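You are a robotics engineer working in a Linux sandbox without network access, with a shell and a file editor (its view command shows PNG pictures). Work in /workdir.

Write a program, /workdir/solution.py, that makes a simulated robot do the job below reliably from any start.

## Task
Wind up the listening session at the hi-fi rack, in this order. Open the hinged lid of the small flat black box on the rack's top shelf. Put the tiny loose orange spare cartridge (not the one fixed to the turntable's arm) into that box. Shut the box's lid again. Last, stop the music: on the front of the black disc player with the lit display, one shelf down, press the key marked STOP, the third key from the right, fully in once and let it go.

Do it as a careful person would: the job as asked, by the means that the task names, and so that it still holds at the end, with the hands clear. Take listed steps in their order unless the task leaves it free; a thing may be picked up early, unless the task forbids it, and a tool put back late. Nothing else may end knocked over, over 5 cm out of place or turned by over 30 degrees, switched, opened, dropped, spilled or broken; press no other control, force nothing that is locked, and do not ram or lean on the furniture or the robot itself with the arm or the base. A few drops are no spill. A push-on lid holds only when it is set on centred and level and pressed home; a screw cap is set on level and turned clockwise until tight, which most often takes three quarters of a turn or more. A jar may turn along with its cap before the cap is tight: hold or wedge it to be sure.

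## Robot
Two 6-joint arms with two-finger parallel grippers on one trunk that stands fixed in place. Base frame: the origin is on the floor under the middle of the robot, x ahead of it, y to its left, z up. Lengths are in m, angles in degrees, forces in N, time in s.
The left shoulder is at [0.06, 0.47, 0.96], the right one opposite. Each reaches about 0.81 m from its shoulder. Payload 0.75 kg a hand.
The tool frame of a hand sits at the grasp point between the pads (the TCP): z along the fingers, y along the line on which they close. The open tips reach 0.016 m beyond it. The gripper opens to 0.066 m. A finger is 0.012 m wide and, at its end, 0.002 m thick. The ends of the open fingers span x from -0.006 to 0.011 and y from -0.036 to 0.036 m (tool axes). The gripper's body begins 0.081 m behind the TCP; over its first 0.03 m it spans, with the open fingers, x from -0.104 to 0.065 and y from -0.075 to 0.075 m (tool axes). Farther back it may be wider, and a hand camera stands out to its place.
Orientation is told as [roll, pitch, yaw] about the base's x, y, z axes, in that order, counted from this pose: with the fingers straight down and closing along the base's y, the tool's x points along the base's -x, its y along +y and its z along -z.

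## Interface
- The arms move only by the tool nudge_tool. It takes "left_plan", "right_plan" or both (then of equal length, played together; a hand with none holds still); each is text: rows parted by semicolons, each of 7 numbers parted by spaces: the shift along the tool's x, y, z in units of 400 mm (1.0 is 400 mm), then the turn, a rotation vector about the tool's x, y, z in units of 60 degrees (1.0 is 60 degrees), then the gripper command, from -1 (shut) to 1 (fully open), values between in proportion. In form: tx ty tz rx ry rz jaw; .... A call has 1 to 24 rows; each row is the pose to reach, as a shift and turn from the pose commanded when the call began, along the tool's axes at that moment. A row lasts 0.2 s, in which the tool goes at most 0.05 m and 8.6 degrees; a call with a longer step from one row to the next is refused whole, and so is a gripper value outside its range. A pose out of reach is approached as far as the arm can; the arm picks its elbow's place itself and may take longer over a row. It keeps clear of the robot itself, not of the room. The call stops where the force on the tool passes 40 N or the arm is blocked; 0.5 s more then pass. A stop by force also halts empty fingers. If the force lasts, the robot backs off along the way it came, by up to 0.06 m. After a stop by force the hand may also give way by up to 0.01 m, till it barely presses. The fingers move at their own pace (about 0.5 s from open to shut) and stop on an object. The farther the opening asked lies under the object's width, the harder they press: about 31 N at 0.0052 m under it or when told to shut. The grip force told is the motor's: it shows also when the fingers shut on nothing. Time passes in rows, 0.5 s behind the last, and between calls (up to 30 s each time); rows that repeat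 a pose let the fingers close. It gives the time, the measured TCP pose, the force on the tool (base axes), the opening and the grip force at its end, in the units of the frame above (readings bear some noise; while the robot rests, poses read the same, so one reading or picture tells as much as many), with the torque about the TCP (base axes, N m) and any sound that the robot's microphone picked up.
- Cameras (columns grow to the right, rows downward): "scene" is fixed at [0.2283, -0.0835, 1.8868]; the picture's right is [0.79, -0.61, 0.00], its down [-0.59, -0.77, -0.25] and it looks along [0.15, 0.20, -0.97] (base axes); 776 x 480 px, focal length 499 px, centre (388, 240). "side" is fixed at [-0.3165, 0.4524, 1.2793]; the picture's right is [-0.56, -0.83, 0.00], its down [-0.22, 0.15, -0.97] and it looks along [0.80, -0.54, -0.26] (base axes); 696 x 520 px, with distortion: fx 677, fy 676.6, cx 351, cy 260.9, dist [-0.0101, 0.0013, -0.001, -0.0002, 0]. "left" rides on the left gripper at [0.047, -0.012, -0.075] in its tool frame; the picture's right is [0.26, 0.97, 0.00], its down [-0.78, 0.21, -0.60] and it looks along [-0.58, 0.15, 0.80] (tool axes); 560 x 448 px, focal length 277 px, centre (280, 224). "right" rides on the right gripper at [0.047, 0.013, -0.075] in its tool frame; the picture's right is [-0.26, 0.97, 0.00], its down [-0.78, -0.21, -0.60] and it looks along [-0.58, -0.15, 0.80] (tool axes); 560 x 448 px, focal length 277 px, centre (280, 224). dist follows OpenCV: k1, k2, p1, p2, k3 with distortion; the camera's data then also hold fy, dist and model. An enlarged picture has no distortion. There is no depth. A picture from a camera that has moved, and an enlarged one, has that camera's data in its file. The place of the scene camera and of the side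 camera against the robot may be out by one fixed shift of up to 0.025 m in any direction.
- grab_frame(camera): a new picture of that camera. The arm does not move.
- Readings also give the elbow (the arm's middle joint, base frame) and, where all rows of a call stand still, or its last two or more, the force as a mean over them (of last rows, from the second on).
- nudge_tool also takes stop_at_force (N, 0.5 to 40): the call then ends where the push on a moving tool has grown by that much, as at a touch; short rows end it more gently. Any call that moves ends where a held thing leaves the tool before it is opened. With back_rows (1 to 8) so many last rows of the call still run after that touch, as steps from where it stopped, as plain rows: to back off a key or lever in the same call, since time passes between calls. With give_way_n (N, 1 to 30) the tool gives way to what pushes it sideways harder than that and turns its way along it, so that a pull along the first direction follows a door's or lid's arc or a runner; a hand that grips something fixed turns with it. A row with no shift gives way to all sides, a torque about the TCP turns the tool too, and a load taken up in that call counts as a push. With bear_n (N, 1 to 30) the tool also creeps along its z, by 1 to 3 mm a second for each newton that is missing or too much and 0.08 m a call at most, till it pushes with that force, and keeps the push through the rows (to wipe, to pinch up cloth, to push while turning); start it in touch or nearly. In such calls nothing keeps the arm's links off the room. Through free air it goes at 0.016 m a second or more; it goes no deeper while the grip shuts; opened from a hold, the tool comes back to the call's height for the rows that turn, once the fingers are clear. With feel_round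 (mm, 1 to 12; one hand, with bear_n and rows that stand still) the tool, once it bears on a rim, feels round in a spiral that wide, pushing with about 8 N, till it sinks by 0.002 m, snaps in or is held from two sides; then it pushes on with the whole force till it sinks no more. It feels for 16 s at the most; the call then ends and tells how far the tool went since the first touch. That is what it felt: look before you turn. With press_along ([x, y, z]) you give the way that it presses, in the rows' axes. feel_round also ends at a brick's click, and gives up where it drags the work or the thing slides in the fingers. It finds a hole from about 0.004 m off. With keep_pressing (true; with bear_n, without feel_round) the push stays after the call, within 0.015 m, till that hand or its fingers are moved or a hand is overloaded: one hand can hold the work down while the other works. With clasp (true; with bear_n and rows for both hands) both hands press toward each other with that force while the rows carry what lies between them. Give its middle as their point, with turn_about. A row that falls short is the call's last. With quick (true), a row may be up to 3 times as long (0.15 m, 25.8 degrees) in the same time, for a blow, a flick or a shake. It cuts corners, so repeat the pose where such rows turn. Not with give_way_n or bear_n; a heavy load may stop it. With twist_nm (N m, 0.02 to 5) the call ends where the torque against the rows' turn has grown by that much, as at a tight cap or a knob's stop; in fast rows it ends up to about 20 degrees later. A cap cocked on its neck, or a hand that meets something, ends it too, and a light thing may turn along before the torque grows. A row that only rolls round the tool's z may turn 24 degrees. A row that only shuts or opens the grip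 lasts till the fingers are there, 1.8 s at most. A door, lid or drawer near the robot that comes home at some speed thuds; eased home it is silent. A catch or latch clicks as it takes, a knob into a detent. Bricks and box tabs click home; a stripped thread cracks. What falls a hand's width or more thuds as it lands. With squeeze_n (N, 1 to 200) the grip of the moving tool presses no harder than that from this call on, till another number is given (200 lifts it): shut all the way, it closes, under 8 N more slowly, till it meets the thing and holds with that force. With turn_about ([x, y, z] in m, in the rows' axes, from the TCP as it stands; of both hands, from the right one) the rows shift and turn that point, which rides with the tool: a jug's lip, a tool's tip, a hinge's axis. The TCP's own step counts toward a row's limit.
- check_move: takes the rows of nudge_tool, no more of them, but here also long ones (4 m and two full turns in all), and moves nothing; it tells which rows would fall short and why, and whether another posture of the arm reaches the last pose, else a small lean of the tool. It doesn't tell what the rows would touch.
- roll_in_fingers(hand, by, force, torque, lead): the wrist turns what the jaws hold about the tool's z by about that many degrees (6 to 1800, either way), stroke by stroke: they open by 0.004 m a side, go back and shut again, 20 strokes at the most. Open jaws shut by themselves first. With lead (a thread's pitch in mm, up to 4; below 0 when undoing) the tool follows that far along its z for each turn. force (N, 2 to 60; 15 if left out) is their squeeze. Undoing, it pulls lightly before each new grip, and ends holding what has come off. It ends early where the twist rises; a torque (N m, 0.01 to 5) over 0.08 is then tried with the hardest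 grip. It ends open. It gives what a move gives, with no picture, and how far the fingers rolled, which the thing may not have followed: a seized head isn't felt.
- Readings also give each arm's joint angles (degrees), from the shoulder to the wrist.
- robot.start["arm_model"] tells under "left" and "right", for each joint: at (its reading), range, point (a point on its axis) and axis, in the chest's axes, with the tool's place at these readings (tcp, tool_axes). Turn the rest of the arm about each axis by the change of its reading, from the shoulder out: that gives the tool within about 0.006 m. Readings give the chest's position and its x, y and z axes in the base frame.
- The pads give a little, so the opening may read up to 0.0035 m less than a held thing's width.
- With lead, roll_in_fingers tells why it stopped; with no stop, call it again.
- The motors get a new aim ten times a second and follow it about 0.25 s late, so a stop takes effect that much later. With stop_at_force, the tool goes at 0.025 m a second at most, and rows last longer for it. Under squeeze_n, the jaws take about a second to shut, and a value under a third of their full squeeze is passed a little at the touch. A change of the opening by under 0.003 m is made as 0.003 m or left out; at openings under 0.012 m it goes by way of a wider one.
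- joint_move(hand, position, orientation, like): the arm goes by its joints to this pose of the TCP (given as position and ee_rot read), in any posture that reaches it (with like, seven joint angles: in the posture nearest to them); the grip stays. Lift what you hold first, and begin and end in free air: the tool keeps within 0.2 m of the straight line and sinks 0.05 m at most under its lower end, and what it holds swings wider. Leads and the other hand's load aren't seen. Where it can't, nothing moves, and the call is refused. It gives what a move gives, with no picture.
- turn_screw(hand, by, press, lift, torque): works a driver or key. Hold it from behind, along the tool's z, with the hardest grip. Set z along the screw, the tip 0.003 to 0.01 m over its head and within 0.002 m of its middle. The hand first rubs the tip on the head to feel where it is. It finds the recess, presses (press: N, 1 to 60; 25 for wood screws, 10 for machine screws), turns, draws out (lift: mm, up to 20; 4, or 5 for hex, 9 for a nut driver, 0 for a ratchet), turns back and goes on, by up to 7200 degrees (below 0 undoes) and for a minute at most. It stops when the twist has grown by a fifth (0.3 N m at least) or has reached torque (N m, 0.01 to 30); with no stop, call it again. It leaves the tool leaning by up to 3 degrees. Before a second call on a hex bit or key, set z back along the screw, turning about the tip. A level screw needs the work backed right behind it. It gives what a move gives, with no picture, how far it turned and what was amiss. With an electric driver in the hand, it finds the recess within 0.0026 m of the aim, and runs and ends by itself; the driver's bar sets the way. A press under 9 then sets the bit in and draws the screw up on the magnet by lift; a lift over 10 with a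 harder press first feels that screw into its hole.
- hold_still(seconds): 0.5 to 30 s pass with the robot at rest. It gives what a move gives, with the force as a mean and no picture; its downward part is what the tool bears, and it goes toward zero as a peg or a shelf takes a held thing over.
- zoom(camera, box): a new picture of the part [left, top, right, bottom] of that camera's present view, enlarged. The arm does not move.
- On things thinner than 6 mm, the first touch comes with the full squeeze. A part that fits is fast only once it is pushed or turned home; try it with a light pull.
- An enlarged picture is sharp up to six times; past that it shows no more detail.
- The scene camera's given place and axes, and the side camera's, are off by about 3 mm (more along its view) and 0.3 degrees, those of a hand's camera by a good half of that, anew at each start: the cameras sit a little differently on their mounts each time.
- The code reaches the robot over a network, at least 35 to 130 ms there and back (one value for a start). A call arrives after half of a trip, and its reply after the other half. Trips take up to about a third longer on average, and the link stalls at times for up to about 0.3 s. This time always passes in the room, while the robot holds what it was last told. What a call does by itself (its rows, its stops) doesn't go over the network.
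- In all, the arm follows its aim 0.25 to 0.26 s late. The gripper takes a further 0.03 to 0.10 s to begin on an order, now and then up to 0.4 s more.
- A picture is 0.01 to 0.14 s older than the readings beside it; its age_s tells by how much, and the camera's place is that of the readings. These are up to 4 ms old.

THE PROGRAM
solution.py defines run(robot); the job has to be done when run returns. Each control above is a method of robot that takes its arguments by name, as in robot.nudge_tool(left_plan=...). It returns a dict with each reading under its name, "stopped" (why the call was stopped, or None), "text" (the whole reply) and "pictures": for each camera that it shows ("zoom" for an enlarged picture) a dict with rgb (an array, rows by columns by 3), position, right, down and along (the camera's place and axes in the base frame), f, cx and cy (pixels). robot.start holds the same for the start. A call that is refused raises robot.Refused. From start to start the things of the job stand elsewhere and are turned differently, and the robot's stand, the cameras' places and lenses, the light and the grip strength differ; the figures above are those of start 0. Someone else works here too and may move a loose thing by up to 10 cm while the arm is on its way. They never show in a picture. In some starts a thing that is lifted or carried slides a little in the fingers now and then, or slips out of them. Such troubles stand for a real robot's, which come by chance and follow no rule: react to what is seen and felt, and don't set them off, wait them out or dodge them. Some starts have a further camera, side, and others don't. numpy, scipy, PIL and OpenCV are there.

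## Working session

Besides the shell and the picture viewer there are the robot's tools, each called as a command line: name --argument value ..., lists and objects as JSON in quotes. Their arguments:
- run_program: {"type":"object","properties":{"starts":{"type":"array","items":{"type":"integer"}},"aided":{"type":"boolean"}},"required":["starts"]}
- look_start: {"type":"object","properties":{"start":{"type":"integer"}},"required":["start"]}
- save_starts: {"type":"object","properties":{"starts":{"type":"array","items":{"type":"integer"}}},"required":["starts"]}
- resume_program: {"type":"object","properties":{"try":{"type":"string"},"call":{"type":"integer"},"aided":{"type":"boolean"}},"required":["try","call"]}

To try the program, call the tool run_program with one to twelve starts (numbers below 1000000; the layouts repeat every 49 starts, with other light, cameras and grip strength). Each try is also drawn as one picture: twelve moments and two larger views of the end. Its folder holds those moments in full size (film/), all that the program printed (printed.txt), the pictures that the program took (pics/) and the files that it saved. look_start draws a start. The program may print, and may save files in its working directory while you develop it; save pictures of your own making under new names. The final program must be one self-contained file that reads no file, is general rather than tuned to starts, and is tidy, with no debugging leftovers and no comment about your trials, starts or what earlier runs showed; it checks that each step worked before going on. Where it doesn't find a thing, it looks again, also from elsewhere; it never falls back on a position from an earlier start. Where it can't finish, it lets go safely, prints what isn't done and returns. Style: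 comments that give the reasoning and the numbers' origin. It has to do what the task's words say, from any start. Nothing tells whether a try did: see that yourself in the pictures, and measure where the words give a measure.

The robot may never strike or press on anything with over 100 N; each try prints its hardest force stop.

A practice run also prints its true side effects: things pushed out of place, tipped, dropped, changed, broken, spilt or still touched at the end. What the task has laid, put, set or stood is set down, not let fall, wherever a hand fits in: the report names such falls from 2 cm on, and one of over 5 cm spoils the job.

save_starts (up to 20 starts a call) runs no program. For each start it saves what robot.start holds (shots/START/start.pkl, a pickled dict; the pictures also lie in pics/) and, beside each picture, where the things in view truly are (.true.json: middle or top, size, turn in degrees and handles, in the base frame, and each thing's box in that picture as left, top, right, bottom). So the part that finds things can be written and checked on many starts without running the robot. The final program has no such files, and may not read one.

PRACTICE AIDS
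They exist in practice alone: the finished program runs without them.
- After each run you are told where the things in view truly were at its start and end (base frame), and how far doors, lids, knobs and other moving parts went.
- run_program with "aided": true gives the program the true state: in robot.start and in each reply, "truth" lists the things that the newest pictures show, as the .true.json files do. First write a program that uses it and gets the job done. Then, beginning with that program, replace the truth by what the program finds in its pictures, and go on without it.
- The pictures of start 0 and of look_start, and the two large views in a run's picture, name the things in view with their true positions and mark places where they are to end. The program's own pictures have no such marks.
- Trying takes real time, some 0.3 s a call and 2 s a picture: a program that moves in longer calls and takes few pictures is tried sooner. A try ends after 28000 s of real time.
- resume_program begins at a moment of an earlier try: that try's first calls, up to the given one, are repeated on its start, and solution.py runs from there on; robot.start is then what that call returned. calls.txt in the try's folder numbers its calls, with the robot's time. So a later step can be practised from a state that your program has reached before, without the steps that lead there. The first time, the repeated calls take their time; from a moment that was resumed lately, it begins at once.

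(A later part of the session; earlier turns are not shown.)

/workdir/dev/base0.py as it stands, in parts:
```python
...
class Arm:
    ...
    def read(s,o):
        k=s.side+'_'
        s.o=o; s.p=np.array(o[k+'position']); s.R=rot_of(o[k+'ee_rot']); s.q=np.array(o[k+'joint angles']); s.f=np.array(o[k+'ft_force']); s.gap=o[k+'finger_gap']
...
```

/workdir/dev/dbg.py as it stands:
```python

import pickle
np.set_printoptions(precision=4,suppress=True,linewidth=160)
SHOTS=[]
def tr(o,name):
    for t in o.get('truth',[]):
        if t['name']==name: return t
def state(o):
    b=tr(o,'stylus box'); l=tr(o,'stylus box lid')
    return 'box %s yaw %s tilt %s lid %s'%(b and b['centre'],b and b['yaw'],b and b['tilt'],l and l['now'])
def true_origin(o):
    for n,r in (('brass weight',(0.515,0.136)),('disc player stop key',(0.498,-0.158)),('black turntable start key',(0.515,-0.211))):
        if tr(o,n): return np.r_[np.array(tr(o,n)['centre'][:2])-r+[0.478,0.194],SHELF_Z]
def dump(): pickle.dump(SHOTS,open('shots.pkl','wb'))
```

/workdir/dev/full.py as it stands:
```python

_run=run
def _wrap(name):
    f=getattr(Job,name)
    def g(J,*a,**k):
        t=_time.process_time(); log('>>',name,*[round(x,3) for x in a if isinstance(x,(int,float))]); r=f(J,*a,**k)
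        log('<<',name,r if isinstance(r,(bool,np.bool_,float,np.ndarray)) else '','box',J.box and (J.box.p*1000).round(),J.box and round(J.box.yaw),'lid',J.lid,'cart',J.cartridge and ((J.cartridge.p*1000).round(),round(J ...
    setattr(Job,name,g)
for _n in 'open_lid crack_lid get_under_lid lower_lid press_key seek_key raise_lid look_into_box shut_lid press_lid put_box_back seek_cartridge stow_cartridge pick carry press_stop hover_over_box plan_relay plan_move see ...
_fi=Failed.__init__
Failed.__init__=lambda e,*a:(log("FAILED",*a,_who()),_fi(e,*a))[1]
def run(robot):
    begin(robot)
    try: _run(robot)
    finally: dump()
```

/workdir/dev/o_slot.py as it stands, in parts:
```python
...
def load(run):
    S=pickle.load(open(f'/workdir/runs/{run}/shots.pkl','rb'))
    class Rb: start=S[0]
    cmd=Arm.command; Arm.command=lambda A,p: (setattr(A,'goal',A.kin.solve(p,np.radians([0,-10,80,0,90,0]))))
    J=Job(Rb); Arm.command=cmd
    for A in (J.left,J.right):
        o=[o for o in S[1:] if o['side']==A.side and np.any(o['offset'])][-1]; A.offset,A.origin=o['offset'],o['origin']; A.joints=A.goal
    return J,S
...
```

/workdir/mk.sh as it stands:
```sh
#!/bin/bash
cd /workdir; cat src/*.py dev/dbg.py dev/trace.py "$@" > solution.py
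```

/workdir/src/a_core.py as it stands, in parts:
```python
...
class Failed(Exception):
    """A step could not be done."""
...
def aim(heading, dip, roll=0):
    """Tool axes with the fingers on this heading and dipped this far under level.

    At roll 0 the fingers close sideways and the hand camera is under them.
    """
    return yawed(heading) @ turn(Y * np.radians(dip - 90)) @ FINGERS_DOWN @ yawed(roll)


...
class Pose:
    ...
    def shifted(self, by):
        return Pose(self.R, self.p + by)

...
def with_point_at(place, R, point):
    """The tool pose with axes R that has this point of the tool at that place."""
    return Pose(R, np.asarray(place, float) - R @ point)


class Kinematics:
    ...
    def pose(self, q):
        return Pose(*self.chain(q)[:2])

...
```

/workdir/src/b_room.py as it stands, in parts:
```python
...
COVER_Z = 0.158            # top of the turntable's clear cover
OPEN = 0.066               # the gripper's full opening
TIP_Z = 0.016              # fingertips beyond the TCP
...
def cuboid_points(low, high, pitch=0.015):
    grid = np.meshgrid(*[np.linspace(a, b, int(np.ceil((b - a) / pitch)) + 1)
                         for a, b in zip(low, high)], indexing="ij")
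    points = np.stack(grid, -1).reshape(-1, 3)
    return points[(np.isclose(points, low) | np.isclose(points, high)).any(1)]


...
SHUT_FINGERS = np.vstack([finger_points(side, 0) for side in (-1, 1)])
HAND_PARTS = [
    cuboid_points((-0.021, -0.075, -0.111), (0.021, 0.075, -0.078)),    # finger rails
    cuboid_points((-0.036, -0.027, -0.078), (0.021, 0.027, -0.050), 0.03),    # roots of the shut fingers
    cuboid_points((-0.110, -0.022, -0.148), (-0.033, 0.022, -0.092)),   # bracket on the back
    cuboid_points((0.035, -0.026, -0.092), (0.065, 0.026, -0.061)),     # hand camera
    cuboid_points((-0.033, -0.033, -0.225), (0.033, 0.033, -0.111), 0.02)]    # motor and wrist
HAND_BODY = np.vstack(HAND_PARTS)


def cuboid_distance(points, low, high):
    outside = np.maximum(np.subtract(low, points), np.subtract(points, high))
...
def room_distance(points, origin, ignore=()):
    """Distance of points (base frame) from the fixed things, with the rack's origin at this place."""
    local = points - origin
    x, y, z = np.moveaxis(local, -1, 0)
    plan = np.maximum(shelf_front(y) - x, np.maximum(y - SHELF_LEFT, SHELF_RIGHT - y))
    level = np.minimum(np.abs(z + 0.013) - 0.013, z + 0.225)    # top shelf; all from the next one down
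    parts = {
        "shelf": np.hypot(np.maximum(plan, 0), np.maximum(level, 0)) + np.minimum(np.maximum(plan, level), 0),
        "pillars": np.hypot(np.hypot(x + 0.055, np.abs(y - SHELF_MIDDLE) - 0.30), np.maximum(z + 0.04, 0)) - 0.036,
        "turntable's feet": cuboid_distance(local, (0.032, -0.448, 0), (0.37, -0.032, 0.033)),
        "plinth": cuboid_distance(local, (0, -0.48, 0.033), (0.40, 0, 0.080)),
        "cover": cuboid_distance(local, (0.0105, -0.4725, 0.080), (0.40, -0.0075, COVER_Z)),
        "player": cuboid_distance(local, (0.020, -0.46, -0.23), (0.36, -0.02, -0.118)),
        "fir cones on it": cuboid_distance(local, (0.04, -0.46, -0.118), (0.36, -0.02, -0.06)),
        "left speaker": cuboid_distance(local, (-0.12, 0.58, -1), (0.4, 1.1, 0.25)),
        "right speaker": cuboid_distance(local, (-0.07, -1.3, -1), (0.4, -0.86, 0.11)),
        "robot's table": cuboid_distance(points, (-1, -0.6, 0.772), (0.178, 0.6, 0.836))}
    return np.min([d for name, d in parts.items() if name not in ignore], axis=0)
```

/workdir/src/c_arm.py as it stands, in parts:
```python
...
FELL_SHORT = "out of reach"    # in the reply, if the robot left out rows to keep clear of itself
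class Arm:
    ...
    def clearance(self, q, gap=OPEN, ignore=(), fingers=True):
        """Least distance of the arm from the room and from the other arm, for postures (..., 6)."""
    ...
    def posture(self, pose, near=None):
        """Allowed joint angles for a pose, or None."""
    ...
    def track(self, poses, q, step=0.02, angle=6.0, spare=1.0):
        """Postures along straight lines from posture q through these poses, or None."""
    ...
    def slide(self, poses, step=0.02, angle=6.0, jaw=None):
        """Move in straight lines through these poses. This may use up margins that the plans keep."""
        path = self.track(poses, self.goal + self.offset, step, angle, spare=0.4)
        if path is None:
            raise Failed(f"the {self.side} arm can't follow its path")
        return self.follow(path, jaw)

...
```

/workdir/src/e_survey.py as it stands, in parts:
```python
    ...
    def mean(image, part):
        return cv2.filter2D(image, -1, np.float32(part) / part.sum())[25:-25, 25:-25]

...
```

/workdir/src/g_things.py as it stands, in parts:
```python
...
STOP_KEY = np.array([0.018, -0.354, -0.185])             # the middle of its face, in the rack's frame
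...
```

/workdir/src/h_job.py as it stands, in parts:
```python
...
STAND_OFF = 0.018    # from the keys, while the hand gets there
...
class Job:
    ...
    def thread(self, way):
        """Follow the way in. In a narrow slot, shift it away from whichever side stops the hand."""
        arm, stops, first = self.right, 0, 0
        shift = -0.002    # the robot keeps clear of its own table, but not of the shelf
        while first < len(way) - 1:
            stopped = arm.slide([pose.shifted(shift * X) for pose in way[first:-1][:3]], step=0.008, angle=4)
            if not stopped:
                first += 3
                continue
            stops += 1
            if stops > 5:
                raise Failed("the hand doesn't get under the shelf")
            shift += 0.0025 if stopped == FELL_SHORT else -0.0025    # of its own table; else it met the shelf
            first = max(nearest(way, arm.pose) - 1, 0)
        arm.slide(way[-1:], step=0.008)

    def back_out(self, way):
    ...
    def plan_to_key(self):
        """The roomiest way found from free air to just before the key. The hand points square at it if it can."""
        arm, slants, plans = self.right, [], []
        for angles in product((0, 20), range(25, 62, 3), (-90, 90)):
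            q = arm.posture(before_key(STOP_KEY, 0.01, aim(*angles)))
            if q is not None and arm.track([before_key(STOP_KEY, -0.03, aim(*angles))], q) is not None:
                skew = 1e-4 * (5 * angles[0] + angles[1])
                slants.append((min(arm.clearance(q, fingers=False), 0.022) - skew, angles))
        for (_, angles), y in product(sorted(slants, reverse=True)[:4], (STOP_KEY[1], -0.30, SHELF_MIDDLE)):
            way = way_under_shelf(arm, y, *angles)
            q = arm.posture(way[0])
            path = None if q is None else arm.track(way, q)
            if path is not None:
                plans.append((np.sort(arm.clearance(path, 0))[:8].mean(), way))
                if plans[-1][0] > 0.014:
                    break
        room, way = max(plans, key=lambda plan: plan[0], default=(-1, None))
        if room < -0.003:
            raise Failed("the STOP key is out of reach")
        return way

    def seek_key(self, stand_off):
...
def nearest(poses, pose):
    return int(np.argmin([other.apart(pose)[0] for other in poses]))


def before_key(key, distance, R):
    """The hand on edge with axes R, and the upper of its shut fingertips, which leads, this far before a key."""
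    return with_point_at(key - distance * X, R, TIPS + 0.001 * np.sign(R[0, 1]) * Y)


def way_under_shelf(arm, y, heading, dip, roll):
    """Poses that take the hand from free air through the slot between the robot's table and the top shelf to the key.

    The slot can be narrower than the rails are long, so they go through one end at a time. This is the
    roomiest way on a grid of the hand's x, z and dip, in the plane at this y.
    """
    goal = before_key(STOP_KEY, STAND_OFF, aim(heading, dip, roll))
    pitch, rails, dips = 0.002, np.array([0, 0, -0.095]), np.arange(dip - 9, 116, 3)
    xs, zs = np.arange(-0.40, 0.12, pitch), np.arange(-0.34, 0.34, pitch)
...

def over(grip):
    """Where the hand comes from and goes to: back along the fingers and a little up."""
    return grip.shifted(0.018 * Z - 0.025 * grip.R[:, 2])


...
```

```bash
cd /workdir && cp -r src src_ctx12 && grep -l "^thread.*force on the tool" runs/*/trace.txt; python3 - <<'PY'
p='src/h_job.py'; s=open(p).read()
def rep(a,b):
    global s
    assert s.count(a)==1,(a,s.count(a))
    s=s.replace(a,b)
rep('''        """Follow the way in. In a narrow slot, shift it away from whichever side stops the hand."""
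        arm, stops, first = self.right, 0, 0
        shift = -0.002    # the robot keeps clear of its own table, but not of the shelf
        while first < len(way) - 1:
            stopped = arm.slide([pose.shifted(shift * X) for pose in way[first:-1][:3]], step=0.008, angle=4)
            if not stopped:
                first += 3
                continue
            stops += 1
            if stops > 5:
                raise Failed("the hand doesn't get under the shelf")
            shift += 0.0025 if stopped == FELL_SHORT else -0.0025    # of its own table; else it met the shelf
            first = max(nearest(way, arm.pose) - 1, 0)
        arm.slide(way[-1:], step=0.008)
''','''        """Follow the way in. The robot keeps clear of its own table but not of the shelf,
        so the way is shifted toward the table by as much of 3 mm as the robot allows."""
        arm, first, back, stops = self.right, 0, 3, []
        while first < len(way) - 1:
            piece = [pose.shifted(-0.001 * back * X) for pose in way[first:-1][:3]]
            stopped = arm.slide(piece, step=0.008, angle=4)
            if not stopped:
                first, back = first + 3, back + (back < 3)
                continue
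            stops.append(stopped)
            if len(stops) > 14 or len(stops) - stops.count(FELL_SHORT) > 2:
                raise Failed("the hand doesn't get under the shelf")
            first, back = nearest(way, arm.pose), back + (-1 if stopped == FELL_SHORT else 2)
        arm.slide(way[-1:], step=0.008)
''')
rep('''            way = way_under_shelf(arm, y, *angles)
            q = arm.posture(way[0])
            path = None if q is None else arm.track(way, q)
            if path is not None:
                plans.append((np.sort(arm.clearance(path, 0))[:8].mean(), way))
                if plans[-1][0] > 0.014:
                    break
        room, way = max(plans, key=lambda plan: plan[0], default=(-1, None))
        if room < -0.003:
            raise Failed("the STOP key is out of reach")
        return way
''','''            way = way_under_shelf(arm, 0.002, y, *angles)
            q = arm.posture(way[0])
            path = None if q is None else arm.track(way, q)
            if path is not None:
                plans.append((np.sort(arm.clearance(path, 0))[:8].mean(), way, (y, *angles)))
                if plans[-1][0] > 0.014:
                    break
        room, way, choice = max(plans, key=lambda plan: plan[0], default=(-1, None, None))
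        if room < -0.005:    # the hand's model is that much too large at its rounded corners
            raise Failed("the STOP key is out of reach")
        return way if room > 0.005 else way_under_shelf(arm, 0.001, *choice)
''')
i=s.index('def way_under_shelf'); j=s.index('def over(grip)')
s=s[:i]+'''def way_under_shelf(arm, pitch, y, heading, dip, roll):
    """Poses that take the hand from free air through the slot between the robot's table and the top shelf to the key.

    The slot can be narrower than the rails are long, so they go through one end at a time. This is the
    roomiest way on a grid of this pitch for the rails' x and z and the hand's dip, in the plane at this y.
    """
    goal = before_key(STOP_KEY, STAND_OFF, aim(heading, dip, roll))
    rails, dips, pad = np.array([0, 0, -0.095]), np.arange(dip - 9, 116, 1500 * pitch), round(0.14 / pitch)
    xs = np.arange(max(TABLE_FRONT - arm.origin[0] + 0.02, -0.26) - 0.14, 0.12, pitch)
    zs = np.arange(-0.34, 0.34, pitch)
    plane = np.stack(np.meshgrid(xs, [y], zs, indexing="ij"), -1)[:, 0]
    distance, room = np.float32(room_distance(plane + arm.origin, arm.origin)), []
    for angle in dips:
        outline = np.zeros((2 * pad + 1, 2 * pad + 1), np.uint8)
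        for part in HAND_PARTS + [SHUT_FINGERS, WRIST_CORNERS]:
            side_view = ((part - rails) @ aim(heading, angle, roll).T)[:, [2, 0]]
            cv2.polylines(outline, [cv2.convexHull(np.int32(np.round(side_view / pitch + pad)))], True, 1)
        room.append(cv2.erode(distance, outline)[pad:-pad, pad:-pad])
    xs, zs, cost = xs[pad:-pad], zs[pad:-pad], (np.clip(room, -0.007, 0.03) + 0.008) ** -3
    nodes = np.arange(cost.size, dtype=np.int32).reshape(cost.shape)
    a, b = (np.concatenate([np.delete(nodes, end, axis).ravel() for axis in range(3)]) for end in (0, -1))
    graph = coo_matrix((cost.flat[a] + cost.flat[b], (a, b)), shape=(cost.size, cost.size))
    goal_at_y = goal.shifted((y - STOP_KEY[1]) * Y)
    x, y, z = goal_at_y @ rails
    end = nodes[np.abs(dips - dip).argmin(), np.abs(xs - x).argmin(), np.abs(zs - z).argmin()]
    total, before = dijkstra(graph, directed=False, indices=end, return_predecessors=True)
    path = [min(nodes[:, :, -1].ravel(), key=total.__getitem__)]
    while path[-1] != end:
        path.append(before[path[-1]])
    i, j, k = np.unravel_index(np.pad(path, 3, "edge"), cost.shape)
    steps = [np.convolve(values, np.ones(7) / 7, "valid")[::4] for values in (dips[i], xs[j], zs[k])]
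    way = [with_point_at([x, y, z], aim(heading, angle, roll), rails) for angle, x, z in zip(*steps)]
    return way + [goal_at_y, goal]


'''+s[j:]
open(p,'w').write(s)
p='src/b_room.py'; s=open(p).read()
rep('''OPEN = 0.066 ''','''TABLE_FRONT = 0.178        # base x of the front edge of the table that the robot stands on
OPEN = 0.066 ''')
rep('(0.178, 0.6, 0.836)','(TABLE_FRONT, 0.6, 0.836)')
rep('''HAND_BODY = np.vstack(HAND_PARTS)
''','''HAND_BODY = np.vstack(HAND_PARTS)
# The wrist is a square block that the hand turns on. At worst its corners stand out this far.
WRIST_CORNERS = cuboid_points((-0.041, -0.041, -0.18), (0.041, 0.041, -0.111), 0.1)
''')
open(p,'w').write(s)
PY
cat > dev/o_slot4.py <<'PY'
import sys,time; sys.path.insert(0,'/workdir/dev')
from o_slot import *
import o_slot
allp=['shelf','pillars',"turntable's feet",'plinth','cover','player','fir cones on it','left speaker','right speaker',"robot's table"]
for run in sys.argv[1:]:
    J,S=load(run); A=J.right; t=time.process_time()
    try: way=J.plan_to_key()
    except Failed as e: print(run,e); continue
    t=time.process_time()-t; q=A.posture(way[0]); path=None if q is None else A.track(way,q)
    if path is None: print(run,'NO TRACK'); continue
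    T=A.clearance(path,0,[n for n in allp if n!="robot's table"]); O=A.clearance(path,0,["robot's table"])
    W=min(room_distance(P@cuboid_points((-.041,-.041,-.18),(.041,.041,-.111),0.004)+A.origin,A.origin,["robot's table"]).min() for P in way)
    z=way[-1].R[:,2]; z0=way[0].R[:,2]
    print(run,(A.origin*1000).round(),'n',len(way),'y %.0f'%(way[0].p[1]*1000),'dip %.0f>%.0f h%.0f'%(np.degrees(np.arcsin(-z0[2])),np.degrees(np.arcsin(-z[2])),np.degrees(np.arctan2(z[1],z[0]))),'table %.1f other %.1f wrist %.1f mean8 %.1f'%(T.min()*1000,O.min()*1000,W*1000,np.sort(np.minimum(T,O))[:8].mean()*1000),'cpu %.1f'%t,flush=True)
PY
python3 dev/o_slot4.py 076_start116 076_start119 076_start103 060_start70 049_start5 057_start67 & python3 dev/o_slot4.py 076_start74 076_start75 076_start76 076_start77 076_start98 076_start114 $(cd runs; ls -d 070_*) ; wait
```

```text
runs/029_start5/trace.txt
076_start74 [535. 146. 884.] n 51 y -352 dip 61>25 h0 table 99.0 other 19.6 wrist 66.5 mean8 25.1 cpu 2.8
076_start75 [425. 244. 886.] n 51 y -352 dip 52>31 h0 table 15.5 other 19.5 wrist 58.3 mean8 23.5 cpu 2.6
076_start116 [326. 142. 885.] n 104 y -238 dip 72>55 h0 table -2.5 other -0.9 wrist -3.8 mean8 -0.5 cpu 8.5
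076_start76 [521. 202. 883.] n 51 y -352 dip 61>25 h0 table 84.6 other 19.6 wrist 66.5 mean8 25.1 cpu 3.7
076_start77 [480. 141. 884.] n 51 y -352 dip 61>25 h0 table 48.2 other 19.6 wrist 66.5 mean8 25.1 cpu 3.3
076_start119 [325. 145. 884.] n 104 y -238 dip 72>55 h0 table -3.1 other -0.8 wrist -4.2 mean8 -1.0 cpu 8.0
076_start98 [471. 203. 881.] n 51 y -352 dip 61>25 h0 table 38.3 other 19.6 wrist 66.5 mean8 25.1 cpu 3.9
076_start114 [534. 236. 888.] n 51 y -352 dip 61>25 h0 table 94.2 other 19.6 wrist 66.5 mean8 25.1 cpu 3.7
070_start59 [480. 200. 882.] n 51 y -352 dip 61>25 h0 table 48.0 other 19.6 wrist 66.5 mean8 25.1 cpu 3.6
076_start103 [324. 241. 885.] n 104 y -238 dip 72>55 h0 table -2.3 other -1.1 wrist -4.6 mean8 -1.0 cpu 8.0
070_start60 [472. 196. 888.] n 51 y -352 dip 61>25 h0 table 40.5 other 19.6 wrist 66.5 mean8 25.1 cpu 3.4
070_start61 [480. 195. 882.] n 51 y -352 dip 61>25 h0 table 47.5 other 19.6 wrist 66.5 mean8 25.1 cpu 3.1
060_start70 [323. 145. 883.] n 104 y -238 dip 72>55 h0 table -4.2 other -0.6 wrist -5.0 mean8 -1.8 cpu 7.6
070_start62 [440. 142. 886.] n 52 y -352 dip 55>25 h0 table 22.6 other 19.6 wrist 59.4 mean8 24.1 cpu 2.5
070_start63 [475. 192. 886.] n 51 y -352 dip 61>25 h0 table 43.5 other 19.6 wrist 66.5 mean8 25.1 cpu 2.7
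049_start5 [323. 241. 883.] n 105 y -238 dip 72>55 h0 table -3.7 other -1.7 wrist -5.1 mean8 -1.9 cpu 5.9
070_start64 [475. 250. 879.] n 51 y -352 dip 61>25 h0 table 41.3 other 19.6 wrist 66.5 mean8 25.1 cpu 2.4
070_start65 [529. 233. 890.] n 51 y -352 dip 61>25 h0 table 91.5 other 19.6 wrist 66.5 mean8 25.1 cpu 3.5
070_start66 [471. 246. 884.] n 51 y -352 dip 61>25 h0 table 39.3 other 19.6 wrist 66.5 mean8 25.1 cpu 3.8
057_start67 [324. 148. 881.] n 105 y -238 dip 72>55 h0 table -3.3 other -2.3 wrist -5.0 mean8 -1.7 cpu 7.8
070_start71 [526. 187. 889.] n 51 y -352 dip 61>25 h0 table 90.8 other 19.6 wrist 66.5 mean8 25.1 cpu 3.4
070_start72 [438. 141. 886.] n 52 y -352 dip 55>25 h0 table 20.8 other 19.6 wrist 59.3 mean8 24.2 cpu 3.2
```

```bash
cd /workdir && python3 - <<'PY'
p='src/h_job.py'; s=open(p).read()
a='''            if len(stops) > 14 or len(stops) - stops.count(FELL_SHORT) > 2:
'''
b='''            if back < -4 or len(stops) > 20 or len(stops) - stops.count(FELL_SHORT) > 2:
'''
assert s.count(a)==1
open(p,'w').write(s.replace(a,b))
import glob,pickle,re
seen={}
for d in sorted(glob.glob('runs/0[4-7]*_start*')):
    n=int(d.split('start')[1])%49
    try: S=pickle.load(open(d+'/shots.pkl','rb'))
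    except: continue
    if S and S[0].get('origin') is not None and any(o.get('side')=='right' for o in S[1:]): seen[n]=(d[5:],S[0]['origin'][:2].round(3).tolist())
print(*['%d:%s'%(k,v) for k,v in sorted(seen.items(),key=lambda kv:kv[1][1])],sep='\n')
PY
```

```text
18:('076_start116', [0.328, 0.144])
21:('076_start119', [0.328, 0.144])
5:('076_start103', [0.328, 0.244])
7:('060_start56', [0.378, 0.094])
2:('057_start51', [0.378, 0.094])
20:('060_start69', [0.378, 0.294])
24:('060_start73', [0.428, 0.044])
23:('070_start72', [0.428, 0.144])
9:('060_start58', [0.428, 0.144])
13:('070_start62', [0.428, 0.144])
19:('060_start68', [0.428, 0.194])
26:('076_start75', [0.428, 0.244])
4:('060_start53', [0.478, 0.144])
28:('076_start77', [0.478, 0.144])
1:('057_start50', [0.478, 0.144])
8:('057_start57', [0.478, 0.194])
11:('070_start60', [0.478, 0.194])
12:('070_start61', [0.478, 0.194])
14:('070_start63', [0.478, 0.194])
0:('076_start98', [0.478, 0.194])
10:('070_start59', [0.478, 0.194])
17:('070_start66', [0.478, 0.244])
15:('070_start64', [0.478, 0.244])
3:('060_start52', [0.478, 0.244])
25:('076_start74', [0.528, 0.144])
29:('076_start78', [0.528, 0.144])
22:('070_start71', [0.528, 0.194])
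27:('076_start76', [0.528, 0.194])
16:('076_start114', [0.528, 0.244])
6:('060_start55', [0.528, 0.244])
```

```bash
cd /workdir && python3 dev/o_slot4.py 060_start56 057_start51 060_start69 060_start73 060_start68; ./mk.sh dev/full.py
```

```text
060_start56 [371.  97. 886.] n 54 y -298 dip 80>49 h0 table 13.5 other 14.6 wrist 13.4 mean8 14.7 cpu 3.0
057_start51 [375. 100. 882.] n 54 y -298 dip 80>49 h0 table 14.6 other 14.6 wrist 14.9 mean8 15.1 cpu 5.8
060_start69 [380. 292. 884.] n 55 y -352 dip 80>46 h0 table 13.7 other 16.2 wrist 10.0 mean8 16.0 cpu 1.8
060_start73 [434.  46. 889.] n 52 y -352 dip 55>25 h0 table 20.0 other 19.6 wrist 59.7 mean8 24.4 cpu 2.5
060_start68 [429. 193. 886.] n 51 y -352 dip 52>28 h0 table 14.9 other 19.5 wrist 59.7 mean8 23.3 cpu 2.1
```

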